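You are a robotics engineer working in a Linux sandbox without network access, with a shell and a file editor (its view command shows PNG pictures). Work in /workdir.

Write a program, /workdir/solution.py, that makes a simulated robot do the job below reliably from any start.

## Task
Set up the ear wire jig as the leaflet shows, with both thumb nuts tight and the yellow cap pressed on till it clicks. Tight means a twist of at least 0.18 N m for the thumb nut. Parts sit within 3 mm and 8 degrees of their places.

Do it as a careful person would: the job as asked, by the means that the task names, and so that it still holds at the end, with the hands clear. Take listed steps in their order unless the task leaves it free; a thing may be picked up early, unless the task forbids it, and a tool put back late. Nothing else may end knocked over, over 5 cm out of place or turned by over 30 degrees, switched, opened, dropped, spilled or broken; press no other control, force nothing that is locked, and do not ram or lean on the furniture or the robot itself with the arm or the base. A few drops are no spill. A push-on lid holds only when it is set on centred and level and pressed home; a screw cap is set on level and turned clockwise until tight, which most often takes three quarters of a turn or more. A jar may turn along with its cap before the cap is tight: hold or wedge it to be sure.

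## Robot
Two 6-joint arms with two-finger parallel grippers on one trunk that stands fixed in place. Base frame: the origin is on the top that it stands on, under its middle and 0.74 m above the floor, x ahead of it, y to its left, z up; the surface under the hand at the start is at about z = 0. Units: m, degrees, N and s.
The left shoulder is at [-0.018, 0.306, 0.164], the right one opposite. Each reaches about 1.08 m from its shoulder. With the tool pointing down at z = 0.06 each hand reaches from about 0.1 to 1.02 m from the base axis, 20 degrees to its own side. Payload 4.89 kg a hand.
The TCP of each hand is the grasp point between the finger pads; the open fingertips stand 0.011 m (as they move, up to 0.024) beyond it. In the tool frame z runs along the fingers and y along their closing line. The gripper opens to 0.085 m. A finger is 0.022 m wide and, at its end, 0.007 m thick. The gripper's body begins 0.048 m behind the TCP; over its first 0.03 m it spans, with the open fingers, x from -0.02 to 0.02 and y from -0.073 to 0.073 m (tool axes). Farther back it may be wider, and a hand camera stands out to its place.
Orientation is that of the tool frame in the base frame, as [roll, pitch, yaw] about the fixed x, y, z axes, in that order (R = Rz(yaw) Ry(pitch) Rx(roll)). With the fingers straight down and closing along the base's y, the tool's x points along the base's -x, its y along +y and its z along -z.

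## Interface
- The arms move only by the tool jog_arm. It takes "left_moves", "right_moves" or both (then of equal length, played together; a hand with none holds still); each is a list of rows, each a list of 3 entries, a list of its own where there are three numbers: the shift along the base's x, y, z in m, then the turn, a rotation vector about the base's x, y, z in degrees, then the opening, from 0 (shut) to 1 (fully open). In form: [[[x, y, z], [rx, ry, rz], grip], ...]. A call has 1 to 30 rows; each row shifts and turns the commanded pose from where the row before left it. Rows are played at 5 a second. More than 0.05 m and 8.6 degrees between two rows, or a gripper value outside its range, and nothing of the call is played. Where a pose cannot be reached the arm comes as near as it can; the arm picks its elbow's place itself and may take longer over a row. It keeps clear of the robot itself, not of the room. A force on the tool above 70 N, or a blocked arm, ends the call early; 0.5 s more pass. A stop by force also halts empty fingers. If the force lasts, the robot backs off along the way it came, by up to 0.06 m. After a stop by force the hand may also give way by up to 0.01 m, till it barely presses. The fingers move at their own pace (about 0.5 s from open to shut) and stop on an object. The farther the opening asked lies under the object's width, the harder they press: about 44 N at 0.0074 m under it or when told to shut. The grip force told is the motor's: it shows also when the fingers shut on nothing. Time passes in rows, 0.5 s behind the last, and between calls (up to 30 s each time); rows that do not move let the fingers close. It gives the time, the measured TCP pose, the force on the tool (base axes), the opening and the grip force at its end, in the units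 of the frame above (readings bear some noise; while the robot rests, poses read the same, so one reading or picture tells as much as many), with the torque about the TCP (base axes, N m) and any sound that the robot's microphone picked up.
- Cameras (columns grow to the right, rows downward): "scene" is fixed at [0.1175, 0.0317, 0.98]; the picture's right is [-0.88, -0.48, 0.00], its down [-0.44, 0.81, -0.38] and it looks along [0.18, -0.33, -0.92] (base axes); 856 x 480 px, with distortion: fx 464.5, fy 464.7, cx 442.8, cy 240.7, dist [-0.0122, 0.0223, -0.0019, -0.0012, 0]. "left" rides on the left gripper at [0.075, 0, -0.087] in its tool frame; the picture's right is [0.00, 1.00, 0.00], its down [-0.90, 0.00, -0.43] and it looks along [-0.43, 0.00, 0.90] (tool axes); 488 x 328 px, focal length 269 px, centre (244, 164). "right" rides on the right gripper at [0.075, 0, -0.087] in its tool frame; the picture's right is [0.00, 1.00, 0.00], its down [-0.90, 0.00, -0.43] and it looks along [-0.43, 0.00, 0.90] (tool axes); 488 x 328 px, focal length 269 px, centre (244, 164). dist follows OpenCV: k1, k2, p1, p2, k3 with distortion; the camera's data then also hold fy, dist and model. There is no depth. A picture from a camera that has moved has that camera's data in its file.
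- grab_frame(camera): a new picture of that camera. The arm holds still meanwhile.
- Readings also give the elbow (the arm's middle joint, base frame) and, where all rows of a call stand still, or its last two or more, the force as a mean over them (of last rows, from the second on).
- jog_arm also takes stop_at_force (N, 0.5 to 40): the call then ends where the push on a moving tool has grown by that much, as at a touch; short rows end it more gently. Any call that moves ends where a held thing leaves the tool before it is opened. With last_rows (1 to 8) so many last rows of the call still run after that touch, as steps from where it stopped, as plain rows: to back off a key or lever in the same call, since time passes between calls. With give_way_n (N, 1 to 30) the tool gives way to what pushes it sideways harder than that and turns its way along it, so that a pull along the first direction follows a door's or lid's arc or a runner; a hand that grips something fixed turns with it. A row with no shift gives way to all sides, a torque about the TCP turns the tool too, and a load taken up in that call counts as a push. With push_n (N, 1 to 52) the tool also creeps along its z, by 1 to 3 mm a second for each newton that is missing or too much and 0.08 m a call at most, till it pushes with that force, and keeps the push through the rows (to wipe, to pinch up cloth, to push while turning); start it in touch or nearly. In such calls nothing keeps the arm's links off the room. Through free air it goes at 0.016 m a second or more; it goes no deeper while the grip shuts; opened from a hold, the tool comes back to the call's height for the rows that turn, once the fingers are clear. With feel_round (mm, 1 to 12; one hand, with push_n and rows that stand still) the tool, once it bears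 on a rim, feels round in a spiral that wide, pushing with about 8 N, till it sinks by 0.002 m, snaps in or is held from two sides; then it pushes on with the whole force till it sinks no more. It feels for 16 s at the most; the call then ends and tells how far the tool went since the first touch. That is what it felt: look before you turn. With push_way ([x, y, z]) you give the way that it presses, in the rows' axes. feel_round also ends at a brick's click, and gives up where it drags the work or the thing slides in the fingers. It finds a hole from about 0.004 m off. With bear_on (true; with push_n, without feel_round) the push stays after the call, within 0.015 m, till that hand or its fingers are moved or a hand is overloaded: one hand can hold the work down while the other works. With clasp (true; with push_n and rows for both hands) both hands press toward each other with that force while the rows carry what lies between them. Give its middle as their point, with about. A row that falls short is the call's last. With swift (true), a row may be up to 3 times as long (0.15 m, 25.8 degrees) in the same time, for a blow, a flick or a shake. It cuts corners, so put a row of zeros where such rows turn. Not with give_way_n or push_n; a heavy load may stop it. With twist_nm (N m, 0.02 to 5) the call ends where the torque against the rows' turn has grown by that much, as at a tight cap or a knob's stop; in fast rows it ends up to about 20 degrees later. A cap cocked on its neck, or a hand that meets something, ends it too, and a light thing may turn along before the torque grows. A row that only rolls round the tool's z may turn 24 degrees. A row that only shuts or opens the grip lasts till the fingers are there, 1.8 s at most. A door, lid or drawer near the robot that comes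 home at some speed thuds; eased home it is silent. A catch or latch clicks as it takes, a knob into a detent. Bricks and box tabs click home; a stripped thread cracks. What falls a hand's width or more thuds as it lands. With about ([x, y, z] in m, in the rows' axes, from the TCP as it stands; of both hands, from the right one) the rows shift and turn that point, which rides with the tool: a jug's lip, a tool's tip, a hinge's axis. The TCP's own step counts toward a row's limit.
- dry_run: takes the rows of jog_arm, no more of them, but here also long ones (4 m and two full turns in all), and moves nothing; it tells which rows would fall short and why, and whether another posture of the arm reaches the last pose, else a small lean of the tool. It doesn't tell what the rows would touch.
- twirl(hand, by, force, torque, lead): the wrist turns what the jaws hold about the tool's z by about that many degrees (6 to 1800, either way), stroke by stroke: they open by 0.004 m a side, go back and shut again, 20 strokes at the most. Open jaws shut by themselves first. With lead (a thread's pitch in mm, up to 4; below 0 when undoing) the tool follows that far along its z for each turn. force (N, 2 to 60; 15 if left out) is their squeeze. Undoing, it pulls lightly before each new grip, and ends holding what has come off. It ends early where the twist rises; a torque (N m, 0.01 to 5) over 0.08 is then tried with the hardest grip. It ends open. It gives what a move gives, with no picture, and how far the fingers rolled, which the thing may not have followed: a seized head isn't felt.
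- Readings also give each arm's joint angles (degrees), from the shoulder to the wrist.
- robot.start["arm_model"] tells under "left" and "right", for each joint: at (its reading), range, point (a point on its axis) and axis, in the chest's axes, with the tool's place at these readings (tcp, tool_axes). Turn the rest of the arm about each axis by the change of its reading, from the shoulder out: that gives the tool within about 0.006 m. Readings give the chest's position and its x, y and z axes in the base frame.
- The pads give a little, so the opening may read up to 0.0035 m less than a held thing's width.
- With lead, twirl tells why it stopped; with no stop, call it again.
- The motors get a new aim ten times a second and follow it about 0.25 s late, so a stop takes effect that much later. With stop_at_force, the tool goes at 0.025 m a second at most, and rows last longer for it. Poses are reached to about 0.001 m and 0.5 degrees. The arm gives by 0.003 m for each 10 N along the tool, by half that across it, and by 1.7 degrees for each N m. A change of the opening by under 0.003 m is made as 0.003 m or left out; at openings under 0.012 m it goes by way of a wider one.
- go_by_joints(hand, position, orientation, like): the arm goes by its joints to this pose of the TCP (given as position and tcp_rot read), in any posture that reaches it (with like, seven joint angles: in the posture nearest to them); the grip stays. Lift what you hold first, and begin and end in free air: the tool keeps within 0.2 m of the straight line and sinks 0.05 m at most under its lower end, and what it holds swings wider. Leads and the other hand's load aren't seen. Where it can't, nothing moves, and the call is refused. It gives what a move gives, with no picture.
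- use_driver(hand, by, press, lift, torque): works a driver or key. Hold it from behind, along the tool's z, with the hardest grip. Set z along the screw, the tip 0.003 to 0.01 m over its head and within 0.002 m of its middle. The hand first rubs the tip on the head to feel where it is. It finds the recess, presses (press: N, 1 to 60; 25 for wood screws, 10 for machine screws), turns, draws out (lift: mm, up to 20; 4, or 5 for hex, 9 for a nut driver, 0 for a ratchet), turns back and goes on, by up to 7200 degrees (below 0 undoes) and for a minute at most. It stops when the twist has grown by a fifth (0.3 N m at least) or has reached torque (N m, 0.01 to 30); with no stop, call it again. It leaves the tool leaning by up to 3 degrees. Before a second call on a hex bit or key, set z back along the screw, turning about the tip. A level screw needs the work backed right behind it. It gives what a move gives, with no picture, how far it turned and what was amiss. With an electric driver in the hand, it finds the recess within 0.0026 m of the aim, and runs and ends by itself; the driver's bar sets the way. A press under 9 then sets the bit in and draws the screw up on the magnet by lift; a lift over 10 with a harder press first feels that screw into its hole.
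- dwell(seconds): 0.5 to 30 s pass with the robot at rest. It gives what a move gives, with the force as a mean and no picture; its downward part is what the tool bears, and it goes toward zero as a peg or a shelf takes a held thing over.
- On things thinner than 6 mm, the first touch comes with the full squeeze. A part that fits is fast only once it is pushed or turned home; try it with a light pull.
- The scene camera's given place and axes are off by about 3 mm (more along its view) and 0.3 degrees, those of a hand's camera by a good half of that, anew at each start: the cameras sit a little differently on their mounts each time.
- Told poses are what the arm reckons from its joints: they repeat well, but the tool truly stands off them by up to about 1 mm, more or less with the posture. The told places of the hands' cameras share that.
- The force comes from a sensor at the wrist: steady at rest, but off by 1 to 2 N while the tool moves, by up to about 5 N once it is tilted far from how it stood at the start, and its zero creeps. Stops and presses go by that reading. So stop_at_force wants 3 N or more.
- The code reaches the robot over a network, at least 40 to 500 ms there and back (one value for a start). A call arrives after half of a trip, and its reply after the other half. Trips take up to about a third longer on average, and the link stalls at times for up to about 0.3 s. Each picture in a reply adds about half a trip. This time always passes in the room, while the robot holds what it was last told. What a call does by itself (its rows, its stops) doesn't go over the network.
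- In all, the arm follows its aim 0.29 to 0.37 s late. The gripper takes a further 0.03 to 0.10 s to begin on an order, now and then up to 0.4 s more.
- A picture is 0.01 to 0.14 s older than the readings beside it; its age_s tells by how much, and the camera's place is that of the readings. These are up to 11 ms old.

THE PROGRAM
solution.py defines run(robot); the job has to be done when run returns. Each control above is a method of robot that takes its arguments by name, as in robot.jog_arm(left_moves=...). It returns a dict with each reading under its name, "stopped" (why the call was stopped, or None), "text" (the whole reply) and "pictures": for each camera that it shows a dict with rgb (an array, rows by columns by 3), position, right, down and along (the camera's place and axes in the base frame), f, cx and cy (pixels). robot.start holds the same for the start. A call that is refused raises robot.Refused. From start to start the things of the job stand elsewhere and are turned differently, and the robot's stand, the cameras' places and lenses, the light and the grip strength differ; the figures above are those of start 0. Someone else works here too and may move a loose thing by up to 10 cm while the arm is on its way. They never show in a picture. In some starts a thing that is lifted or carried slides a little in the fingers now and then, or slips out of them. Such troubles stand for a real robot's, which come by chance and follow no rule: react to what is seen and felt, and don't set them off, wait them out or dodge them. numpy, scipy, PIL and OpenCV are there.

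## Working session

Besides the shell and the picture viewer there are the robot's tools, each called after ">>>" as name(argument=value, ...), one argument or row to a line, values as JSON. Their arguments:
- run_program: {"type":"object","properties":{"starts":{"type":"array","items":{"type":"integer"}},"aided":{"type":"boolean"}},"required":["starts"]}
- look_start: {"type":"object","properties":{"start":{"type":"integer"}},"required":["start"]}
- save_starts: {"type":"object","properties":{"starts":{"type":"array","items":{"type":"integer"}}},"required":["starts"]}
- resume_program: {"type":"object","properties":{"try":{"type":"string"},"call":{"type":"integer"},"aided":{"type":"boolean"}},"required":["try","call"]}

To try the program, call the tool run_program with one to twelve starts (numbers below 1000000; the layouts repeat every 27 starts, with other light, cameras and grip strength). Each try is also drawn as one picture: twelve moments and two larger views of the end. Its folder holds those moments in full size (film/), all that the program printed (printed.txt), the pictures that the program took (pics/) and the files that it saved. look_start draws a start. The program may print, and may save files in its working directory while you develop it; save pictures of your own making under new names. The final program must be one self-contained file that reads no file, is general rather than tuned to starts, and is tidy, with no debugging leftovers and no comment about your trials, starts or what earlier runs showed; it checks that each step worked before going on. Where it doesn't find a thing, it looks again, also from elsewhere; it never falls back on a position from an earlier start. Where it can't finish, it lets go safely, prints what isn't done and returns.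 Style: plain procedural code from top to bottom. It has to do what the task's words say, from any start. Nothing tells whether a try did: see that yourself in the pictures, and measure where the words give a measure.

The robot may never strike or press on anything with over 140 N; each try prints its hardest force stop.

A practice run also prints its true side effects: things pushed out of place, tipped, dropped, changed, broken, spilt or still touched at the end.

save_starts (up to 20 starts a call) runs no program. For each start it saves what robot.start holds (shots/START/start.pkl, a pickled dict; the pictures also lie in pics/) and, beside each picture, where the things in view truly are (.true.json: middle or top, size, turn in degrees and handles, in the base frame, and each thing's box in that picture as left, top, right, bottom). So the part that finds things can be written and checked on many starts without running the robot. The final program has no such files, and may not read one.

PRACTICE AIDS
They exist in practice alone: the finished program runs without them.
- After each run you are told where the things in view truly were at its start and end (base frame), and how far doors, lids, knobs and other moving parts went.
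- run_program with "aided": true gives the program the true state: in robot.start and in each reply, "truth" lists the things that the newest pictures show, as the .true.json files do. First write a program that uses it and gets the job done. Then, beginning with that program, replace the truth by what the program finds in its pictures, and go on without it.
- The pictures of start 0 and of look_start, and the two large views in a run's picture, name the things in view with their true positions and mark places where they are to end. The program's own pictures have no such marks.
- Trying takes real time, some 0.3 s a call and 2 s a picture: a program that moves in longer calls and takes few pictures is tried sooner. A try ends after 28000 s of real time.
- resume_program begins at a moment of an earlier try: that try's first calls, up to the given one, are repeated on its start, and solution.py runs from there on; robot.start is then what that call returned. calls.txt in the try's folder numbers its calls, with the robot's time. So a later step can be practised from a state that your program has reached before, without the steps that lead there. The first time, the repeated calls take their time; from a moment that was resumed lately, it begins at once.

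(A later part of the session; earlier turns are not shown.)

View /workdir/runs/056_start280/film.png

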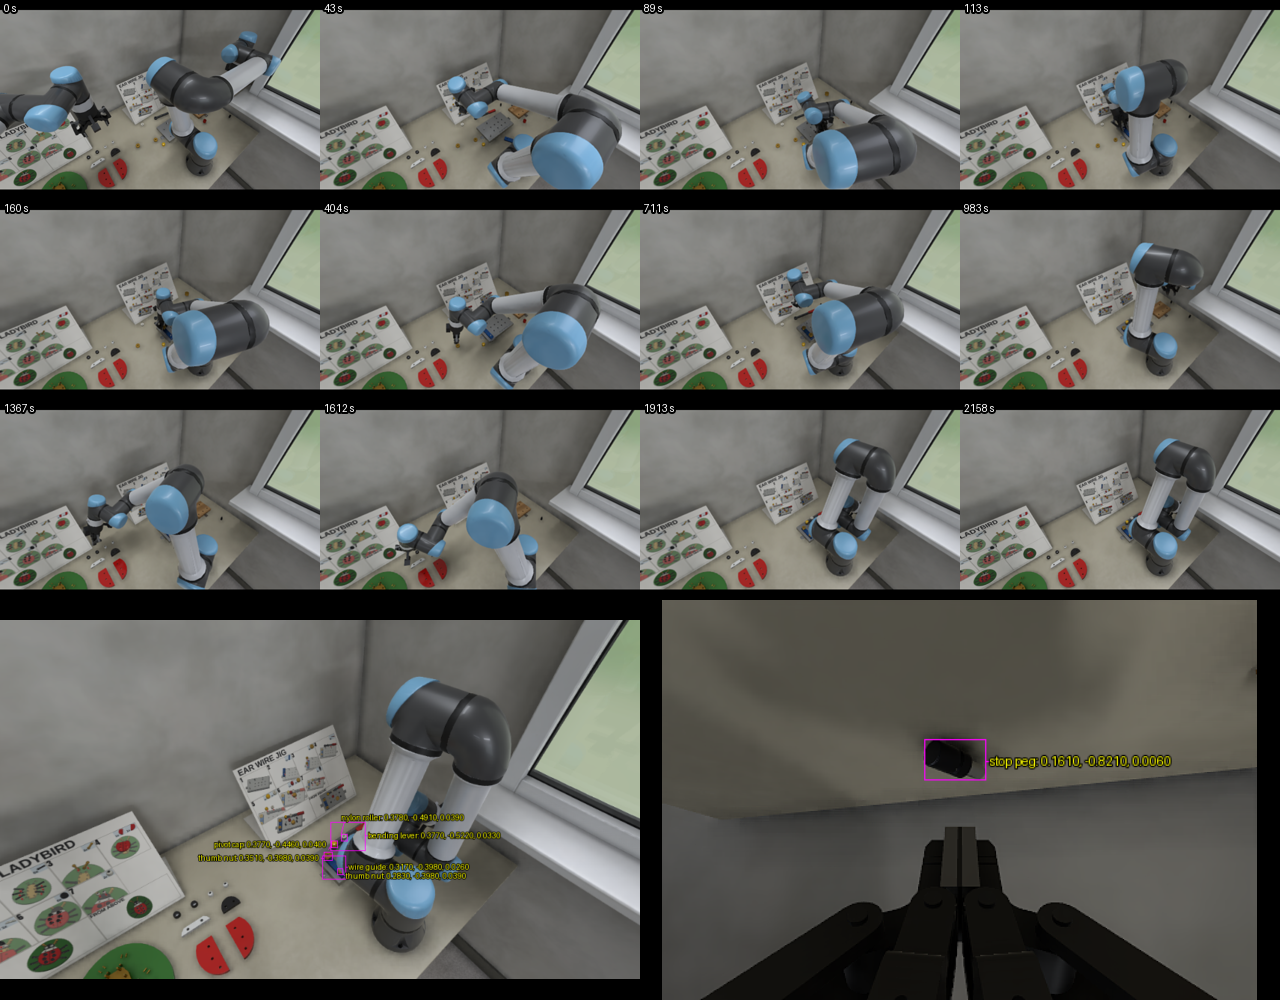

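View /workdir/runs/056_start272/film.png

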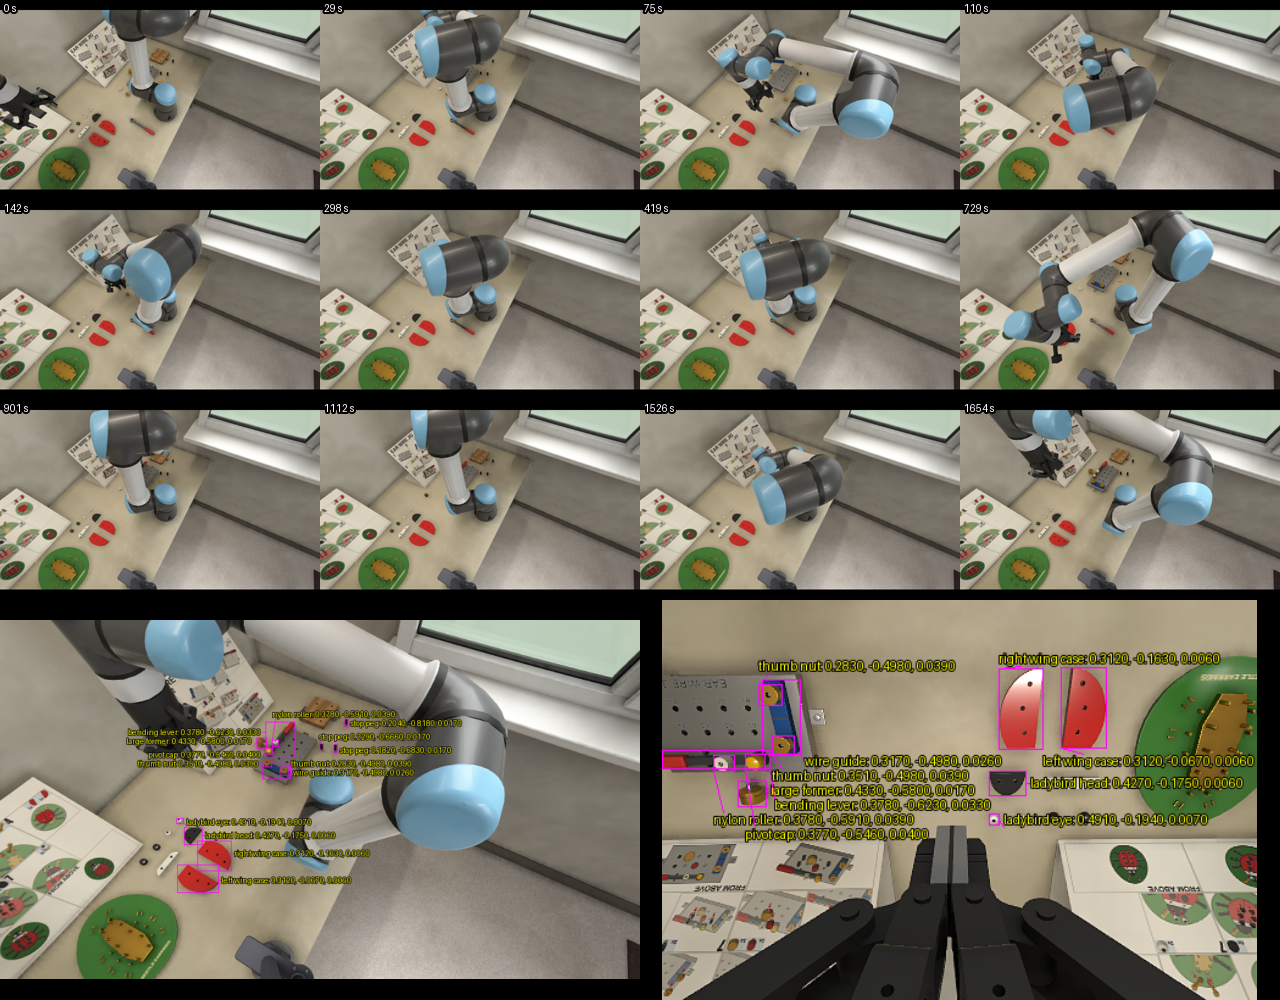

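```bash
cd /workdir && wc -l dev/src/* && cat dev/src/b_* dev/src/c_* 
```

```text
  108 dev/src/a_geometry.py
   78 dev/src/b_drawings.py
  169 dev/src/c_robot.py
  155 dev/src/d_motion.py
  209 dev/src/e_camera.py
  118 dev/src/f_jig.py
  419 dev/src/g_parts.py
  201 dev/src/h_planning.py
  267 dev/src/i_handling.py
  196 dev/src/z_run.py
 1920 total
# ---------------------------------------------------------------- drawings

# The jig's frame lies on the bench under the plate's middle: x to the far side, y to the left.
PLATE_TOP = 0.020
PLATE = block(-69, 69, -110, 110, 0, 20)
RACK = block(-59, 51, -312.5, -177.5, 0, 20)
HOLES = {row + str(i + 1): (x, 34 - 34 * i) for row, x in (("A", 8), ("B", -26)) for i in range(4)}
POSTS = [drum(21, 82, 3, 20, 43), drum(-47, 82, 3, 20, 43), drum(47, 34, 5, 20, 40),
         drum(56.8, -45, 3, 20, 27), drum(37.2, -45, 3, 20, 27)]
LUGS = [block(-21, 3, -132, 132, 0, 2.5), drum(-9, 122, 5, 0, 6), drum(-9, -122, 5, 0, 6),
        block(-81, 73, -256, -234, 0, 2.5), drum(-70, -245, 5, 0, 6), drum(62, -245, 5, 0, 6)]
BENCH = block(-390, 414, -410, 1400, -100, 0)
CLUTTER = block(-2000, 2000, -2000, 2000, -100, 36)
# Two walls, the window's sill and frame, and the stand of the next work place.
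WALLS = [block(-2000, 2000, -900, -425, -800, 2000), block(414, 900, -900, 2000, -800, 2000),
         block(-2000, -204, -500, -197, 256, 293), block(-2000, -225, -500, -340, 256, 2000),
         block(205, 450, 490, 930, 0, 275)]

# The leaflet's frame lies in the middle of its foot, x up its face and z out of it.
LEAFLET_LEAN = 61.5
LEAFLET = block(0, 300, -211, 211, -8, 0)
LEAFLET_ROOM = block(-4, 305, -215, 215, -12, 2)
LEAFLET_STAND = block(70, 195, -215, 215, 0, 120)

# Each part stands on z = 0 of its own frame and looks the same after a turn by repeat degrees.  Its
# first solid has its colour.  Bores are (x, y, radius, z of the mouth).  Holds, the places to grip it
# by, are (x, z, roll, yaw, width, height, cost).  It meets its seat entry mm before it is home, and
# stands proud by so many mm until it is fastened.
PIN = drum(0, 0, 3.9, 0, 13.5)
KINDS = {
    "wire guide": dict(
        colour="blue", round=False, repeat=180, pinned=False, entry=23, proud=0,
        solids=[block(-50, 50, -12, 12, 0, 12)],
        bores=[(x, 0, 3.6, z) for x in (-34, 34) for z in (0, 12)],
        holds=[(x, 6, 0, 0, 24, 12, x / 50) for x in (0, 18, 36)] + [(x, 6, 90, 0, 12, 24, 1) for x in (0, 22)]),
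    "thumb nut": dict(
        colour="gold", round=True, repeat=15, pinned=False, entry=11, proud=6,
        solids=[drum(0, 0, 12.6, 4.4, 15), drum(0, 0, 7, 0, 4.4)],
        bores=[(0, 0, 3.3, 0), (0, 0, 3.3, 15)], holds=[(0, 9.5, 0, 0, 25.5, 11, 0)]),
    "bending lever": dict(
        colour="red", round=False, repeat=360, pinned=False, entry=20, proud=0,
        solids=[block(104.5, 164, -7.5, 7.5, 0, 15.5), block(10, 104.5, -6, 6, 0, 12),
                drum(0, 0, 12, 0, 12), drum(45, 0, 3, 12, 26)],
        bores=[(0, 0, 5.4, 0), (0, 0, 5.4, 12)],
        holds=[(x, 6, 0, 0, 12, 12, abs(x - 60) / 40) for x in (32, 45, 60, 74, 88)]
        + [(45, 19, 0, 90, 6, 14, 2), (62, 6, 90, 0, 12, 12, 1), (88, 6, 90, 0, 12, 12, 1)]),
    "pivot cap": dict(
        colour="gold", round=True, repeat=15, pinned=False, entry=8, proud=2,
        solids=[drum(0, 0, 10.6, 1, 11.8), drum(0, 0, 9.3, 11.8, 14.2), drum(0, 0, 9.7, 0, 1)],
        bores=[(0, 0, 5, 0)], holds=[(0, 6.2, 0, 0, 22, 12, 0)]),
    "nylon roller": dict(
        colour="white", round=True, repeat=15, pinned=False, entry=14, proud=0,
        solids=[drum(0, 0, 9.9, 0, 14)],
        bores=[(0, 0, 3.4, 0), (0, 0, 3.4, 14)], holds=[(0, 7, 0, 0, 20, 14, 0)]),
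    "small former": dict(
        colour="red", round=True, repeat=15, pinned=True, entry=14, proud=0,
        solids=[drum(0, 0, 10.8, 13.5, 33.3), PIN], bores=[], holds=[(0, 24, 0, 0, 22, 19, 0)]),
    "large former": dict(
        colour="gold", round=True, repeat=15, pinned=True, entry=14, proud=0,
        solids=[drum(0, 0, 16.7, 13.5, 33.5), PIN], bores=[], holds=[(0, 24, 0, 0, 34, 19, 0)]),
    "stop peg": dict(
        colour="black", round=True, repeat=15, pinned=True, entry=14, proud=0,
        solids=[drum(0, 0, 6.3, 13.5, 32.8), PIN], bores=[], holds=[(0, 24, 0, 0, 13, 19, 0)]),
}

# What the leaflet shows, in its order: each part and its seat in the jig's frame.
STEPS = [
    ("wire guide", pose(-0.013, 0.082, 0.020)),
    ("thumb nut", pose(0.021, 0.082, 0.032)),
    ("thumb nut", pose(-0.047, 0.082, 0.032)),
    ("bending lever", pose(0.047, 0.034, 0.020, yaw=-90)),
    ("pivot cap", pose(0.047, 0.034, 0.032)),
    ("nylon roller", pose(0.047, -0.011, 0.032)),
] + [(kind, pose(*np.array(HOLES[hole]) * MM, 0.006)) for kind, hole in (
    ("small former", "A2"), ("large former", "B3"),
    ("stop peg", "B1"), ("stop peg", "A4"), ("stop peg", "B4"))]


# ---------------------------------------------------------------- the robot's shape

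SHOULDER = np.array([0.06, -0.42, 0.164])
UPPER_ARM, FOREARM, SIDESTEP, WRIST, HAND = 0.425, 0.392, 0.134, 0.1, 0.242
JOINTS_LOW = np.radians([-165, -90, 10, -60, 22, -168])
JOINTS_HIGH = np.radians([165, 107, 168, 265, 158, 168])
JOINT_WEIGHTS = np.array([0.45, 0.35, 0.35, 0.2, 0.2, 0.08])
DOWN = pose(pitch=180)
FULLY_OPEN = 0.085
CAMERA_AT = np.array([0.075, 0, -0.087])
PEDESTAL = [drum(60, -420, 78, 0, 30), drum(60, -420, 70, 0, 70), drum(60, -420, 63, 0, 228)]
TRUNK = [drum(0, 0, 45, 0, 70), block(-100, 74, -30, 30, 60, 108), drum(-10, 0, 35, 100, 900),
         drum(60, 420, 78, 0, 228), block(-150, 125, 215, 480, 100, 650)]
RIMS = (np.array(list(itertools.product(np.linspace(-1, 1, 12), (-1, 0, 1), (-1, 1)))),
        np.array([(np.cos(a), np.sin(a), z) for a in np.radians(range(0, 360, 30)) for z in (-1, 1)]))


def joints_for(T):
    """The right arm's six joint angles for tool poses."""
    x, z = T[..., :3, 0], T[..., :3, 2]
    wrist = T[..., :3, 3] - HAND * z - SHOULDER
    radius = np.maximum(length(wrist[..., :2]), SIDESTEP)
    pan = np.arctan2(wrist[..., 1], wrist[..., 0]) - np.arcsin(SIDESTEP / radius)
    ahead = np.stack([np.cos(pan), np.sin(pan), 0 * pan], -1)
    side = np.cross(UP, ahead)
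    link = unit(np.cross(z, side))
    out, high = ((wrist - WRIST * link) * ahead).sum(-1), (wrist - WRIST * link)[..., 2]
    bend = (out ** 2 + high ** 2 - UPPER_ARM ** 2 - FOREARM ** 2) / (2 * UPPER_ARM * FOREARM)
    elbow = np.arccos(np.clip(bend, -1, 1))
    lift = np.arctan2(out, high) - np.arctan2(FOREARM * np.sin(elbow), UPPER_ARM + FOREARM * np.cos(elbow))
    return np.stack([pan, lift, elbow, lift + elbow + np.arctan2(link[..., 2], (link * ahead).sum(-1)),
                     np.radians(angle_between(z, side)),
                     np.arctan2((x * np.cross(link, z)).sum(-1), -(x * link).sum(-1))], -1)


def arm_at(q):
    """The tool poses and the links, as (one end, other end, radius), at rows of joint angles."""
    pan, lift, elbow, bend, lean, roll = np.moveaxis(q, -1, 0)[..., None]
    ahead = np.concatenate([np.cos(pan), np.sin(pan), 0 * pan], -1)
    side = np.cross(UP, ahead)
    upper, fore, link = (np.sin(a) * ahead + np.cos(a) * UP
                         for a in (lift, lift + elbow, lift + elbow - bend + np.pi / 2))
    z = np.sin(lean) * np.cross(side, link) + np.cos(lean) * side
    x = np.sin(roll) * np.cross(link, z) - np.cos(roll) * link
    knee = SHOULDER + UPPER_ARM * upper
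    first = knee + FOREARM * fore
    second = first + SIDESTEP * side
    third = second + WRIST * link
    T = np.tile(np.eye(4), q.shape[:-1] + (1, 1))
    T[..., :3, :] = np.stack([x, np.cross(z, x), z, third + HAND * z], -1)
    return T, [(SHOULDER + 0 * side, SHOULDER + 0.158 * side, 0.06),
               (SHOULDER + 0.138 * side, knee + 0.138 * side, 0.05),
               (knee + 0.02 * side, knee + 0.15 * side, 0.06),
               (knee, first, 0.042),
               (first - 0.018 * side, second, 0.044),
               (second - 0.018 * link, third, 0.043),
               (third - 0.02 * z, third + 0.1 * z, 0.042),
               (first - 0.08 * fore, first + 0.004 * fore, 0.061),
               (SHOULDER + 0.138 * side, SHOULDER + 0.138 * side + 0.1 * upper, 0.076)]


def fingertip(opening):
    """How far the fingertips stand beyond the TCP."""
    return np.sqrt(0.0575 ** 2 - (opening / 2 - 0.0057) ** 2) - 0.033


@functools.cache
def hand_balls(opening):
    """Balls (x, y, z, radius) in the tool frame that outline the gripper and its camera."""
    pad, tip = opening / 2 / MM, fingertip(opening) / MM
    half = [(x, pad + y, tip - back, 0) for x in (-11, -5.5, 0, 5.5, 11) for y in (0, 7.5)
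            for back in (0, 5, 10, 16, 23, 30, 37)] + [(x, pad + 3.7, tip, 0) for x in (-11, 0, 11)]
    for share in np.linspace(0, 1, 7):
        half += [(x * (7 + 6 * share), pad + 12 + 19 * share, tip - 6 - 40 * share, 0) for x in (-1, 0, 1)]
    for share in np.linspace(0, 1, 4):
        half += [(0, pad + 25 + share * (31 - 0.75 * pad), tip - 51 - 43 * share, 10)]
        half += [(x, pad + 7 + share * (6 - pad), (tip - 45) * (1 - share) - 77 * share, 8) for x in (-12, 12)]
    half += [(0, 10, -65, 17), (0, 27, -86, 18), (-41, 6, -97, 17), (-41, 6, -111, 17)]
    half += [(27 * np.cos(a), 27 * np.sin(a), -115, 13) for a in np.radians([18, 54, 90, 126, 162])]
    middle = [(83, 0, -101, 21), (55, 0, -118, 10)]
    return np.vstack([half, np.array(half) * [1, -1, 1, 1], middle]) * MM


def rim_points(solids):
    """Points round the upper and lower rims of solids."""
    return np.vstack([apply(middle, RIMS[is_round] * half) for middle, half, is_round in solids])


def part_balls(kind, T):
    """A part's outline, as balls without size."""
    return np.pad(rim_points(placed(T, KINDS[kind]["solids"])), ((0, 0), (0, 1)))


def gap_to_solids(points, radii, solids, enough=0.03):
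    """For each row of balls, the least gap to the solids; gaps beyond enough are not told apart."""
    gap = np.full(len(points), enough)
    centres = points.mean(1)
    spans = (length(points - centres[:, None]) + radii).max(1)
    lowest = points[..., 2] - radii
    for solid in solids:
        top = solid[0][2, 3] + np.abs(solid[0][2, :3]) @ solid[1]
        if lowest.min() < top + enough and (rows := distance(solid, centres) - spans < enough).any():
            low = np.flatnonzero((lowest[rows] < top + enough).any(0))
            gaps = distance(solid, points[np.ix_(rows, low)]) - radii[low]
            gap[rows] = np.minimum(gap[rows], gaps.min(1, initial=enough))
    return gap


def carried(T, balls):
    """The middles of balls that ride on the tool, for rows of tool poses."""
    return balls[:, :3] @ T[:, :3, :3].transpose(0, 2, 1) + T[:, None, :3, 3]


def arm_gap(s, q, opening):
    """For rows of joint angles, the room that is left beyond the arm's safety margins."""
    T, links = arm_at(q)
    hand = hand_balls(opening)
    hand = hand[(hand[:, 3] > 0.009) | (hand[:, 2] > hand[:, 2].max() - MM)]
    shares = np.linspace(0, 1, 9)[:, None]
    points = np.concatenate([a[:, None] + shares * (b - a)[:, None] for a, b, _ in links], 1)
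    radii = np.repeat([radius for _, _, radius in links], len(shares))
    standing = s["room"] + s["leaflet"] + s["fixtures"] + solids_of(s["seated"])
    room = gap_to_solids(points, radii, standing, 0.045) - 0.012
    bench = (points[..., 2] - radii).min(1) - 0.036
    wrist = slice(4 * len(shares), 7 * len(shares))
    points = np.concatenate([points[:, wrist], carried(T, hand)], 1)
    radii = np.r_[radii[wrist], hand[:, 3]]
    own = [gap_to_solids(points, radii, PEDESTAL, 0.055) - 0.022,
           gap_to_solids(points[:, :-len(hand)], radii[:-len(hand)], TRUNK, 0.045) - 0.012]
    for (a, b, _), radius in zip(links, (0.089, 0.084)):
        offsets, span = points - a[:, None], (b - a)[:, None]
        along = np.clip(np.einsum("...i,...i", offsets, span) / length(span) ** 2, 0, 1)
        own.append((length(offsets - along[..., None] * span) - radii).min(1) - radius)
    # The robot keeps clear of itself in any case, so a want of room there counts for less.
    own = np.min(own, axis=0)
    barred = [length((q - other) * JOINT_WEIGHTS) / 3 - 0.015 for other in s["barred"]]
    return np.min([room, bench, np.maximum(own, own / 4)] + barred, axis=0)


def without(things, but):
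    return [thing for thing in things if not any(thing is other for other in but)]


def solids_of(things):
    return [solid for thing in things for solid in thing["solids"]]


def obstacles(s, but=()):
    """All solids that the hand has to keep clear of, leaving out the things in but."""
    things = without(s["loose"] + s["strangers"] + s["seated"], but)
    return PEDESTAL + TRUNK + s["room"] + s["leaflet"] + s["fixtures"] + solids_of(things)


def clearance(s, T, opening, solids, held=None, enough=0.03):
    """For rows of tool poses, the hand's gap to the solids and the arm's spare room."""
    q = joints_for(T)
    balls = hand_balls(opening)
    if held:
        balls = np.vstack([balls, part_balls(held["kind"], held["pose"])])
    off_axis = length((T[:, :3, 3] - HAND * T[:, :3, 2] - SHOULDER)[:, :2])
    arm = np.minimum(off_axis - 0.165, 0.1 * np.minimum(q - JOINTS_LOW, JOINTS_HIGH - q).min(1))
    hand = np.zeros(len(T))
    if (rows := arm > -0.02).any():
        arm[rows] = np.minimum(arm[rows], arm_gap(s, q[rows], opening))
    if (rows := arm > -0.02).any():
        hand[rows] = gap_to_solids(carried(T[rows], balls), balls[:, 3], solids, enough)
    return hand, arm
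```

```bash
cd /workdir && cat dev/src/d_*; cat dev/build.py dev/from_step.py dev/debug.py
```

```text
# ---------------------------------------------------------------- moving the arm


class Trouble(Exception):
    """Something did not go as meant; the step is then tried anew."""


class NoWay(Trouble):
    """No clear way was found for the arm, which has not moved."""


class Lost(Trouble):
    """A part was not found in a thorough search."""


def note(s, reply):
    s["tool"] = pose(*reply["right_position"], *reply["right_tcp_rot"])
    s["width"], s["squeeze"] = reply["right_opening"], reply["right_grasp_force"]
    s["force"] = np.array(reply["right_force"])
    s["clicked"] |= "snap" in reply["text"] or "click" in reply["text"]
    return reply


def rows_through(poses, opening):
    return [[(b[:3, 3] - a[:3, 3]).tolist(), turn_between(a, b).tolist(), float(min(opening / FULLY_OPEN, 1))]
            for a, b in zip(poses, poses[1:])]


def straight(a, b, pace=0.02):
    """The poses after a on the straight way to b, one for each row."""
    shift, turn = b[:3, 3] - a[:3, 3], turn_between(a, b)
    count = int(max(length(shift) / pace, length(turn) / 8)) + 1
    poses = []
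    for share in np.arange(1, count + 1) / count:
        poses.append(shifted(a, share * shift))
        poses[-1][:3, :3] = Rotation.from_rotvec(share * turn, degrees=True).as_matrix() @ a[:3, :3]
    return poses


def play(s, poses, **options):
    """Take the tool through the poses, one row each, and keep track of the commanded pose.

    If a link of the arm touches anything, the arm goes back a little, and that posture is barred.
    """
    for first in range(0, len(poses), 30):
        chain = [s["aim"], *poses[first:first + 30]]
        reply = note(s, s["robot"].jog_arm(right_moves=rows_through(chain, s["opening"]), **options))
        s["aim"] = s["tool"] if reply["stopped"] else chain[-1]
        if "leant on" in reply["text"]:
            s["barred"].append(joints_for(s["tool"]))
            got_to = length(np.array(chain)[:, :3, 3] - s["tool"][:3, 3]).argmin()
            back = [s["aim"]] + straight(s["aim"], chain[max(0, got_to - 3)])
            note(s, s["robot"].jog_arm(right_moves=rows_through(back, s["opening"])))
            raise Trouble("the arm touched something")
        if reply["stopped"]:
            break
    return reply


def move(s, poses, **options):
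    """A move through free air, which has to arrive."""
    stopped = play(s, poses, **options)["stopped"]
    miss, turn = s["tool"][:3, 3] - s["aim"][:3, 3], turn_between(s["aim"], s["tool"])
    if stopped or length(miss) > 0.006 or length(turn) > 3:
        if "left the tool" not in (stopped or ""):
            s["barred"].append(joints_for(s["aim"]))
        s["aim"] = s["tool"]
        raise Trouble(stopped or "the arm fell short")
    # The commanded pose is not told, so its estimate is drawn toward each reading.
    s["aim"] = shifted(s["aim"], miss * (0.3 if length(miss) < 0.0012 else 0.8))
    s["aim"][:3, :3] = Rotation.from_rotvec(0.3 * turn, degrees=True).as_matrix() @ s["aim"][:3, :3]


def set_opening(s, opening):
    s["opening"] = opening
    play(s, [s["aim"]])


def joint_way(a, b, pace=0.02):
    """The tool poses, about pace apart, as the joints go evenly from a to b."""
    return arm_at(np.linspace(a, b, int(length((b - a) * JOINT_WEIGHTS) / pace) + 2))[0]


def route(s, start, goal, opening, held):
    """Joint angles to go through from start to goal, clear of all that is known; None if none are found."""
    solids = obstacles(s) + [CLUTTER]

    def gaps(poses):
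        hand, arm = clearance(s, poses, opening, solids, held)
        return np.minimum(hand, arm + 0.005)

    ends = np.array([start, goal])
    end_joints, end_gaps = joints_for(ends), gaps(ends)
    if end_gaps[1] < 0:
        return None
    outward = unit((ends[:, :3, 3] - SHOULDER) * [1, 1, 0])
    posts = [shifted(ends, up * UP + out * outward) for up in (0, 0.03, 0.08, 0.2) for out in (0, 0.08, -0.08)]
    posts = np.vstack(posts[1:] + [[pose(0.35, -0.42, z) @ DOWN for z in (0.12, 0.35)]])
    nodes = [np.r_[pan, q[1:5], roll] for q in joints_for(posts)
             for pan, roll in np.linspace(*end_joints[:, [0, 5]], 3).tolist() + [q[[0, 5]]]]
    nodes = np.unique(np.round(nodes, 4), axis=0)
    nodes = np.vstack([end_joints, nodes[gaps(arm_at(nodes)[0]) > 0.015]])
    costs = length((nodes[:, None] - nodes) * JOINT_WEIGHTS) + 0.03
    free = set()
    for _ in range(150):
        total, before = dijkstra(costs, indices=1, return_predecessors=True)
        if total[0] > 100:
            break
        way = [0]
        while way[-1] != 1:
            way.append(before[way[-1]])
        for i, j in set(zip(way, way[1:])) - free:
            poses = joint_way(nodes[i], nodes[j], 0.015)
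            away = length(poses[:, None, :3, 3] - ends[:, :3, 3])
            if (gaps(poses) < np.minimum(0.015, (end_gaps - 0.001 + 0.1 * away).min(1))).any():
                costs[i, j] = costs[j, i] = 1000
                break
            free.add((i, j))
        else:
            return nodes[way]
    return None


def paced(corners, pace):
    """Row poses along a route, easing in and out."""
    fine = np.vstack([joint_way(a, b, 0.002) for a, b in zip(corners, corners[1:])])
    turns = Rotation.from_matrix(fine[1:, :3, :3] @ fine[:-1, :3, :3].transpose(0, 2, 1)).magnitude()
    rows = np.r_[0, np.maximum(length(np.diff(fine[:, :3, 3], axis=0)) / pace, np.degrees(turns) / 7).cumsum()]
    steps = np.r_[0.4, np.ones(int(rows[-1]) + 1), 0.4, 0.1]
    marks = np.searchsorted(rows, steps.cumsum()[:-1] / steps.sum() * rows[-1])
    return list(fine[marks]) + [fine[-1]]


def clear_way(s, goal, beyond=()):
    """Row poses that lead to goal, if the robot says that it can follow them and go on beyond; else None."""
    corners = route(s, s["aim"], goal, max(s["opening"], s["width"]), s["held"])
    if corners is None:
        return None
    poses = paced(corners, 0.025 if s["held"] else 0.04)
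    some = [poses[i] for i in np.unique(np.linspace(0, len(poses) - 1, 30 - len(beyond)).round().astype(int))]
    try:
        text = s["robot"].dry_run(right_moves=rows_through([s["aim"], *some, *beyond], s["opening"]))["text"]
    except s["robot"].Refused:
        return None
    return None if "would fall short" in text else poses


def travel(s, goal, beyond=()):
    """Go to goal if there is a clear way; tell whether there was."""
    poses = clear_way(s, goal, beyond)
    if poses:
        move(s, poses)
    return bool(poses)


import glob,sys
# build.py final | dev | <extra run file>
mode=sys.argv[1]
src=''.join(open(f).read() for f in sorted(glob.glob('/workdir/dev/src/[a-z]*.py')))
if mode not in('final','dev'): src+='\n'+open(mode).read()
if mode!='final': src+='\nTRACE='+repr(open('/workdir/dev/trace.txt').read().split())+'\n'+open('/workdir/dev/debug.py').read()
compile(src,'solution.py','exec')
open('/workdir/solution.py','w').write(src.rstrip()+'\n')
print(len(src.splitlines()),'lines')
def run(robot):
    s = dict(robot=robot, room=[], leaflet=[], fixtures=[], loose=[], strangers=[], hunches=[], seated=[],
             barred=[], tried=[], held=None, clicked=False, opening=FULLY_OPEN, mount=np.eye(4),
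             turns=itertools.count())
    note(s, robot.dwell(seconds=0.5))
    s["aim"], s["camera"] = s["tool"], inverse(s["tool"]) @ told_pose(robot.grab_frame(camera='right')["pictures"]["right"])
    find_jig(s); find_leaflet(s)
    s['seated'] = [thing_at(kind, s['jig'] @ T) for kind, T in STEPS[:DONE]]
    views = calibrate(s)
    s['seated'] = [thing_at(kind, s['jig'] @ T) for kind, T in STEPS[:DONE]]
    survey(s, views)
    for kind, seat in STEPS[DONE:UPTO]:
        do_step(s, kind, s['jig'] @ seat, look_first=True)
    stand_clear(s)
DONE, UPTO = 2, 3

# ---- development only
import pickle as _pickle, time as _time, traceback as _tb, sys as _sys
_log = open('log.txt', 'w', buffering=1)
_views = []
_D = dict(n=0, clock=0, truth=None)
def xyz(T): return np.r_[T[:3,3]*1000,Rotation.from_matrix(T[:3,:3]).as_euler('xyz',degrees=True)].round(1).tolist()
def _short(v):
    if isinstance(v,np.ndarray): return xyz(v) if v.shape==(4,4) else (v.round(4).tolist() if v.size<10 else f'arr{v.shape}')
        if 'image' in v: return f"view{v.get('n')}"
        if 'robot' in v: return 's'
        if 'text' in v: return 'reply'
        return {k:_short(x) for k,x in v.items() if k not in('solids','views')}
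    if isinstance(v,(list,tuple)): return [_short(x) for x in v] if len(v)<14 else f'list{len(v)}'
    if isinstance(v,(float,np.floating)): return round(float(v),4)
    return v
def log(*a): print(f"[{_D['n']} {_D['clock']:.0f}s cpu{_time.process_time():.0f}]", *a, file=_log)
def _trace(name):
    f = globals().get(name)
    if not f: return
    def g(*a, **k):
        try: r = f(*a, **k)
        except Exception as e:
            log('!!', name, repr(e)); raise
        log(name, str(_short([x for x in a if not (isinstance(x,dict) and 'robot' in x)]))[:260], str(_short(k) or '')[:100], '->', _short(r)); return r
    globals()[name] = g
class _Robot:
    def __init__(self, robot): self._r = robot; self.start = robot.start; self.Refused = robot.Refused
    def __getattr__(self, name):
        def call(**k):
            _D['n'] += 1
            try: r = getattr(self._r, name)(**k)
            except Exception as e:
                log('REFUSED', name, e); raise
            _D['clock'] = r.get('clock', _D['clock'])
            if name == 'grab_frame': _D['truth'] = r.get('truth')
            elif name == 'dry_run':
                if 'would fall' in r['text']: log('  dry', r['text'][-150:])
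            else:
                extra = [l for l in r['text'].split('\n') if not l.startswith(('left_', 'right_', 'chest', 'clock'))]
                o = {a: _short(b) for a, b in k.items() if 'moves' not in a}
                log('  ', name, len(k.get('right_moves', [])), o or '', r['right_position'], r['right_tcp_rot'], 'F', r['right_force'], 'M', r['right_moment'], 'w', r['right_opening'], r['right_grasp_force'], r['stopped'] or '', extra or '')
            return r
        return call
_make_view = make_view
def make_view(s, picture):
    v = _make_view(s, picture); v['n'] = _D['n']
    _views.append(dict(n=_D['n'], picture=picture, truth=_D['truth'], s={k: (list(x) if isinstance(x,list) else x) for k, x in s.items() if k in ('tool','width','opening','mount','jig','room','leaflet','fixtures','aim','camera')},
        things={k:[{a:b for a,b in t.items() if a!='views'} for t in s[k]] for k in ('loose','seated')}, held=s['held'] and {a:b for a,b in s['held'].items() if a!='views'}))
    return v
for _n in TRACE: _trace(_n)
_run = run
def run(robot):
    try: _run(_Robot(robot))
    except Exception:
        log(_tb.format_exc()); raise
    finally:
        for v in _views: v['picture'] = dict(v['picture'], rgb=cv2.imencode('.png', v['picture']['rgb'])[1])
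        for i in range(0, len(_views), 120): _pickle.dump(_views[i:i+120], open('views.pkl' if not i else f'views{i//120}.pkl', 'wb'))
```

```bash
cd /workdir && cat dev/src/h_*; sed -n 1,150p dev/src/i_*; sed -n '/^def viewpoints/,/^def /p;/^def look_round/,/^def [a-k]/p' dev/src/e_* dev/src/f_* dev/src/g_* | head -70
```

```text
# ---------------------------------------------------------------- choosing a grip

RELEASE = 0.006
SHOVE = 0.04


def raised(T):
    return shifted(T, 0.03 * UP)


def backed_off(T):
    """Where the hand waits before it goes by way of raised(T) to a pose, and where it returns to."""
    return shifted(raised(T), -0.025 * T[..., :3, 2])


def way_down(T):
    """The pose to travel to before going down to T, and the poses beyond it."""
    return backed_off(T), [raised(T), shifted(T, 0.012 * UP), T]


def alike(kind):
    """The turns that leave a part as it was."""
    return np.array([pose(yaw=yaw) for yaw in range(0, 360, KINDS[kind]["repeat"])])


@functools.cache
def grips(kind):
    """Ways to hold a part: costs, lower for surer ones, tool poses in the part's frame, widths and openings."""
    found = []
    for x, z, roll, yaw, width, height, dislike in KINDS[kind]["holds"]:
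        middle = pose(x * MM, 0, z * MM, roll=roll, yaw=yaw)
        line = apply(middle, np.linspace(-UP, UP, 40) * height / 2 * MM)
        tip = fingertip(width * MM)
        for flip, upend, tilt, past, over in itertools.product(
                (0,) if KINDS[kind]["round"] else (0, 180), (0, 180), range(-80, 91, 10),
                (4.5, 8, 11, 15, 19), (-1.5, 1.8, 3, 5.5)):
            # The fingertip reaches so far past the hold's middle, and stays so far over its lower edge.
            T = pose(pitch=tilt) @ DOWN
            end = (past - 11 * abs(T[0, 0])) * (1 if tilt < 0 else -1), 0, over + 11 * abs(T[2, 0]) - height / 2
            T = middle @ pose(pitch=upend, yaw=flip) @ shifted(T, np.array(end) * MM - tip * T[:3, 2])
            across, _, along = apply(inverse(T), line).T
            on_pad = (np.abs(across) < 0.011) & (along < tip)
            if height * on_pad.mean() > 5.5:
                cost = 24 / (height * on_pad.mean()) + 80 * abs(across[on_pad].mean()) + dislike
                found += [(cost + extra, T, width * MM, (width + slack) * MM) for slack, extra in ((10, 0), (5, 1.2))]
    if KINDS[kind]["round"]:
        # A part that lies close along something else can still be taken by its two ends.
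        tall = rim_points(KINDS[kind]["solids"])[:, 2].max()
        for side, past in itertools.product((-6, 0, 6), (2, 4, 8)):
            T = pose(z=tall / 2, roll=90, yaw=-90) @ shifted(DOWN, [side * MM, 0, fingertip(tall) - past * MM])
            found.append((6 + abs(side) / 10 - past / 5, T, tall, tall + 0.006))
    return [np.array(column) for column in zip(*found)]


def leaning(T):
    """A cost for tool poses that do not point straight down."""
    lean = angle_between(T[..., :3, 2], -UP)
    return np.where(lean < 72, lean / 25, np.inf)


def cramped(s, T, opening, solids, most=np.inf):
    """For tool poses, a cost for leaning and for want of room on the way down to them; inf if it is above most."""
    lean = leaning(T)
    cost = lean.copy()
    for passing in (T, backed_off(T), shifted(T, 0.012 * UP), raised(T)):
        rows = cost < most
        hand, arm = clearance(s, passing[rows], opening, solids, enough=0.006)
        tight = np.maximum(0, 1.3 - hand / 0.004) ** 2 + np.maximum(0, 1.2 - arm / 0.007) ** 2
        cost[rows] = np.where((hand > 0.0012) & (arm > -0.003), np.maximum(cost[rows], lean[rows] + tight), np.inf)
    return np.where(cost < most, cost, np.inf)


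def ways_to_take(s, thing, goals, solids, spare=2):
    """Ways to take a thing so that it can be set down in one of the goals: the best, and some that cost more."""
    costs, in_part, widths, openings = grips(thing["kind"])
    takes = thing["pose"] @ alike(thing["kind"]) @ in_part[:, None]
    puts = goals @ in_part[:, None]
    untaken = costs + leaning(puts).min(1)
    at_least = untaken + leaning(takes).min(1)
    ways, limit = [], 100
    for batch in np.array_split(np.argsort(at_least), len(costs) // 30):
        for opening in np.unique(openings[batch[at_least[batch] < limit]]):
            some = batch[(openings[batch] == opening) & np.isfinite(at_least[batch])]
            take = cramped(s, takes[some], opening, solids, (limit - untaken[some])[:, None]) + costs[some, None]
            put = cramped(s, puts[some], widths[some[0]] + RELEASE, solids, limit - take.min(1, keepdims=True))
            swing = (joints_for(takes[some])[:, :, None] - joints_for(puts[some])[:, None]) * JOINT_WEIGHTS
            total = take[:, :, None] + put[:, None] + length(swing) / 2
            limit = min(limit, total.min() + spare)
            ways += [dict(cost=total[i, j].min(), take=takes[some[i], j], put=puts[some[i], total[i, j].argmin()],
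                          grip=in_part[some[i]], width=widths[some[i]], opening=opening, goals=goals)
                     for i, j in np.argwhere(total.min(2) <= limit)]
    ways.sort(key=lambda way: way["cost"])
    varied, counts = [], Counter()
    for way in ways:
        attitude = tuple(np.round(way["take"][:3, :3], 2).flat)
        counts[attitude] += 1
        varied += [way] * (counts[attitude] < 3)
    return varied[:50]


def least_cost(ways):
    return ways[0]["cost"] if ways else np.inf


def handiness(spots, solids):
    """A score for spots on the bench: with room round them and above them, and not too near the arm's base."""
    low, high = (np.min([distance(solid, spots + up * UP) for solid in solids], axis=0) for up in (0, 0.25))
    return np.minimum(low, 0.09) + 0.2 * np.minimum(high, 0.22) + 0.3 * np.minimum(length(spots - SHOULDER), 0.45)


def resting_places(s, kind, T, solids):
    """Poses for a part, tilted as in T and turned all ways, on a handy spot of the bench."""
    spots = apply(s["jig"], np.mgrid[-0.22:0.15:0.01, -0.3:0.275:0.01, 0:1].reshape(3, -1).T)
    spot = spots[handiness(spots, without(solids, s["room"][:1])).argmax()]
    rim = part_balls(kind, T)[:, :3]
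    T = shifted(T, -np.r_[rim[:, :2].mean(0), rim[:, 2].min()])
    return np.array([pose(*spot, yaw=yaw) @ T for yaw in range(0, 360, 30)])


def plan(s, thing, seats):
    """Ways to take a thing to its seat, or else to a resting place from which that is easier."""
    kind, solids = thing["kind"], obstacles(s, [thing])
    ways, goals = ways_to_take(s, thing, seats, solids), seats
    for pitch, bother in ((0, 1.5), (90, 2.5 if KINDS[kind]["round"] else 8)):
        if least_cost(ways) < 7:
            break
        if pitch and kind == "bending lever":
            # A lever that lies on its side is set down aslant, and tips onto its foot.
            aslant = np.vstack([resting_places(s, kind, pose(roll=roll), solids) for roll in (-45, 45)])
            return ways or ways_to_take(s, thing, shifted(aslant, 0.003 * UP), solids)
        places = resting_places(s, kind, pose(pitch=pitch), solids)
        distinct = places[:1] if KINDS[kind]["round"] and not pitch else places
        onward = np.resize([least_cost(ways_to_take(s, thing_at(kind, T), goals, solids, 0)) for T in distinct], 12)
        for limit in onward.min() + np.array([0.3, 1.5])[:len(distinct)]:
            handy = places[onward < limit]
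            handy = np.vstack([handy, handy @ pose(yaw=180)]) if pitch else handy
            if len(handy) and limit + bother < least_cost(ways):
                detours = ways_to_take(s, thing, handy, solids)
                ways += [dict(way, cost=max(way["cost"], limit) + bother) for way in detours]
                ways.sort(key=lambda way: way["cost"])
        goals = np.vstack([goals, places[np.isfinite(onward)]])
    return ways


def passes(thing, first, last, solids):
    """Whether a thing can go from one shift of its place to another without running into the solids."""
    points = np.vstack([rim_points(thing["solids"]), middle_of(thing)])
    gaps = gap_to_solids(points + np.linspace(first, last, 9)[:, None], np.zeros(len(points)), solids)
    return gaps.min() >= min(gaps[0] - 0.001, 0.002)


def higher_than(level, solids):
    return [solid for solid in solids if rim_points([solid])[:, 2].max() > level + 0.002]


def way_out(s, thing, tool, width):
    """The least sideways shift that brings a gripped thing out from under the fitted parts, if there is one."""
    solids, fitted = obstacles(s, [thing]), grown(solids_of(s["seated"]), 0.003)
    around = higher_than(rim_points(thing["solids"])[:, 2].min(), solids)
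    for far, yaw in itertools.product(np.arange(0, 0.05, 0.005), range(0, 360, 15)):
        shift = far * pose(yaw=yaw)[:3, 0]
        if passes(thing, shift, shift + 0.035 * UP, fitted) and passes(thing, 0, shift, around):
            passing = np.array([shifted(tool, share * shift) for share in (0.5, 1)])
            if not far or np.isfinite(cramped(s, passing, width, solids)).all():
                return shift
    return np.zeros(3)


def ways_to_shove(s, thing):
    """Ways to push a thing along, the most useful first: poses of the shut hand behind it, and the hand's shift."""
    solids, rim = obstacles(s, [thing]), rim_points(thing["solids"])
    middle = rim.mean(0)
    level = level_under(s, middle)
    around = higher_than(level, solids)
    headings = np.array([pose(yaw=yaw) for yaw in range(0, 360, 15)])
    for heading in headings[np.argsort(-handiness(middle + SHOVE * headings[:, :3, 0], around))]:
        ahead = heading[:3, 0]
        if not passes(thing, 0, SHOVE * ahead, around):
            continue
        rear = 0.2 - first_hit(grown(thing["solids"], 0.002), middle - 0.2 * ahead, ahead[None])[0]
        poses = np.array([heading @ pose(roll=roll, pitch=pitch) @ pose(yaw=yaw) @ DOWN for roll, pitch, yaw in
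                          itertools.product(range(-45, 46, 15), range(-45, 46, 15), range(0, 360, 90))])
        poses = shifted(poses, middle * [1, 1, 0] - fingertip(0) * poses[:, :3, 2])
        poses = shifted(poses, np.outer(level - carried(poses, hand_balls(0))[..., 2].min(1), UP))
        for height, back in itertools.product((0.0025, rim[:, 2].max() - level - 0.008), (0.012, 0.022)):
            starts, shift = shifted(poses, height * UP - (rear + back) * ahead), (back + SHOVE - 0.009) * ahead
            for share in (0.5, 1):
                starts = starts[np.isfinite(cramped(s, shifted(starts, share * shift), 0, solids))]
            yield starts, shift


def stand_over(s, poses, opening, solids):
    """Go to above the handiest of some tool poses that the arm can get to; tell which, or None."""
    cost = cramped(s, poses, opening, solids)
    cost += length((joints_for(poses) - joints_for(s["aim"])) * JOINT_WEIGHTS) / 2
    for i in np.argsort(cost)[:12]:
        if np.isfinite(cost[i]) and travel(s, *way_down(poses[i])):
            return poses[i]
    return None


# ---------------------------------------------------------------- taking and setting down


def feel_down(s, T, beyond, force):
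    """Go straight to a pose and on below it till the tool meets something; tell how far above the pose that was."""
    stopped = play(s, straight(s["aim"], T, 0.004) + straight(T, shifted(T, -beyond * UP), 0.002),
                   stop_at_force=force)["stopped"]
    if stopped and "changed by as much" not in stopped:
        raise Trouble(stopped)
    return s["tool"][2, 3] - T[2, 3]


def withdraw(s):
    here = s["aim"]
    move(s, straight(here, raised(here), 0.008) + straight(raised(here), backed_off(here)))


def let_go(s):
    set_opening(s, max(s["width"], s["held"]["width"]) + RELEASE)
    s["held"] = None


def take(s, thing, ways):
    """Take a thing in the first of the ways that the arm can follow to its end; tell which that was, or None."""
    for way in ways:
        s["opening"] = way["opening"]
        if clear_way(s, *way_down(way["put"])) and travel(s, *way_down(way["take"])):
            break
    else:
        return None
    view = snap(s)
    paint(s, view)
    seen = refined(s, thing, [view], RESTING * [0.3, 0.3, 0, 0, 0, 0.1])
    if likeness(s, thing, [view]) is None:
        seen = thing
    elif (seen["score"] < 0.45 and seen["support"] < 0.65) or length(middle_of(seen) - middle_of(thing)) > 0.004:
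        raise Trouble(f"the {thing['kind']} is no longer where it was")
    tool = seen["pose"] @ inverse(thing["pose"]) @ way["take"]
    move(s, straight(s["aim"], raised(tool)))
    if feel_down(s, tool, 0, 5) > 0.003:
        raise Trouble(f"the fingers met something on the way to the {thing['kind']}")
    set_opening(s, max(0, way["width"] - 0.01))
    if not -0.004 < s["width"] - way["width"] < 0.002:
        set_opening(s, max(way["opening"], s["width"] + RELEASE))
        raise Trouble(f"the fingers did not close on the {thing['kind']}")
    miss = (tool[:3, 3] - s["tool"][:3, 3]) @ tool[:3, :3]
    s["held"] = dict(kind=thing["kind"], pose=shifted(inverse(way["grip"]), miss * [1, 0, 1]), width=way["width"])
    s["loose"], s["tried"] = without(s["loose"], [thing]), []
    aside = way_out(s, seen, tool, way["width"])
    out, up = shifted(s["aim"], aside + MM * UP), raised(shifted(s["aim"], aside))
    stopped = play(s, straight(s["aim"], out, 0.005) + straight(out, up, 0.005), stop_at_force=30)["stopped"]
    if stopped:
        if s["width"] > way["width"] - 0.005:
            let_go(s)
        raise Trouble(f"the {thing['kind']} did not come along")
    s["clicked"] &= thing["kind"] != "pivot cap"
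    move(s, straight(s["aim"], backed_off(shifted(tool, aside))))
    return way


def shove(s, thing):
    """Push a part that cannot be gripped where it lies toward a handier spot, with the shut fingers."""
    s["opening"] = 0
    for poses, shift in ways_to_shove(s, thing):
        tool = stand_over(s, poses, 0, obstacles(s))
        if tool is not None:
            move(s, straight(s["aim"], raised(tool)))
            if feel_down(s, tool, 0, 5) < 0.002:
                play(s, straight(s["aim"], shifted(tool, shift), 0.003), stop_at_force=8)
                s["hunches"].append(thing_at(thing["kind"], shifted(thing["pose"], unit(shift) * SHOVE), 0.5))
            return withdraw(s)
    raise NoWay(f"the {thing['kind']} cannot be got at")


def check_hold(s, view):
    """Measure in a view how the held part sits in the fingers."""
    view = dict(view, eye=inverse(view["tool"]) @ view["eye"], screens=[])
    spread = [0.001, 0.0003, 0.0002, 0, 0.01, 0]
    T = fit([view], part_edges(s["held"]["kind"]), s["held"]["pose"], spread, (4, 3, 2, 1.5))[0]
    s["held"] = dict(s["held"], pose=T)


def plate_offset(s, view):
    """How far off its known place the plate appears in a view: the arm's own error in that posture."""
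    screens = s["fixtures"][2:] + solids_of(s["seated"])
    if s["held"]:
        screens += placed(view["tool"] @ s["held"]["pose"], KINDS[s["held"]["kind"]]["solids"])
    spread = [0.001, 0.001, 0.0002, 0, 0, 0]
    T, _, support = fit([view], plate_edges, s["jig"], spread, (4, 3, 2, 1.5), grown(screens, 0.001))
    return (T - s["jig"])[:3, 3] * (support > 0.3)


def put_down(s, places):
    """Set the held part down on the bench."""
    held = s["held"]
    tool = stand_over(s, places @ inverse(held["pose"]), held["width"] + RELEASE, without(obstacles(s), s["room"][:1]))
    if tool is None:
        raise NoWay(f"there is no way to put the {held['kind']} down")
    move(s, straight(s["aim"], raised(tool)))
    feel_down(s, tool, 0.02, 4)
    s["loose"].append(thing_at(held["kind"], tool @ held["pose"]))
    let_go(s)
    move(s, straight(s["aim"], s["aim"] @ pose(z=-0.015), 0.004))
    withdraw(s)


def insert(s, seats):
    """Bring the held part into its seat, as far as it goes without being fastened."""
    kind, width = s["held"]["kind"], s["held"]["width"]
    entry, proud = KINDS[kind]["entry"] * MM, KINDS[kind]["proud"] * MM
    tool = stand_over(s, seats @ inverse(s["held"]["pose"]), width + RELEASE, obstacles(s))
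    if tool is None:
        raise NoWay(f"the {kind} cannot be brought to its seat as it is held")
    seat = tool @ s["held"]["pose"]
    for push, wide in ((10, 2.5), (15, 5)):
        for height in (0.03, entry + 0.004, entry + 0.003):
            view = snap(s)
            check_hold(s, view)
            tool = shifted(seat, plate_offset(s, view)) @ inverse(s["held"]["pose"])
            if feel_down(s, shifted(tool, height * UP), 0, 6) > 0.002:
                break
        if feel_down(s, shifted(tool, proud * UP), 0.006, 7) < 0.002:
            return
        reply = play(s, [s["aim"]] * 2, push_n=push, feel_round=wide, push_way=[0, 0, -1])
        s["aim"] = s["tool"]
        if s["width"] < width - 0.005:
            raise Trouble(f"the {kind} left the fingers")
        if s["tool"][2, 3] - tool[2, 3] < (entry + proud) / 2 or "it sank" in reply["text"]:
            return
        move(s, straight(s["aim"], raised(tool), 0.008))
    raise Trouble(f"the {kind} did not go into its seat")


# ---------------------------------------------------------------- fastening and checking

HOME = 0.002
SNUG, LEAST_TWIST, MOST_TWIST = 0.2, 0.22, 0.4


def come_down_on(s, point, opening, swing):
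    """Bring the fingertips down to a point, and tell how far above it they were stopped.

    The hand stands as upright as it can, with room to sink further and to roll by swing degrees either way.
    """
    s["opening"] = opening
    outward = np.degrees(np.arctan2(*(point - SHOULDER)[1::-1]))
    for lean in (0, 1.5, 3, 5, 10, 20):
        over = pose(*point, pitch=lean, yaw=outward)
        poses = np.array([over @ pose(z=fingertip(opening), yaw=yaw) @ DOWN for yaw in range(0, 360, 15)])
        for roll in range(-swing, swing + 1, 15):
def look_round(s, thing, lean=28, views=()):
    """Add two close views of a thing, from new sides, to some views."""
    rim = rim_points(thing["solids"])
    point, away = (rim.min(0) + rim.max(0)) / 2, 0.18 + 0.4 * np.ptp(rim, axis=0).max()
    for _ in range(2):
        views = [*views, look_at(s, point, away, lean, unlike=views)]
        paint(s, views[-1])
    return views


def examine(s, thing, kind):
```

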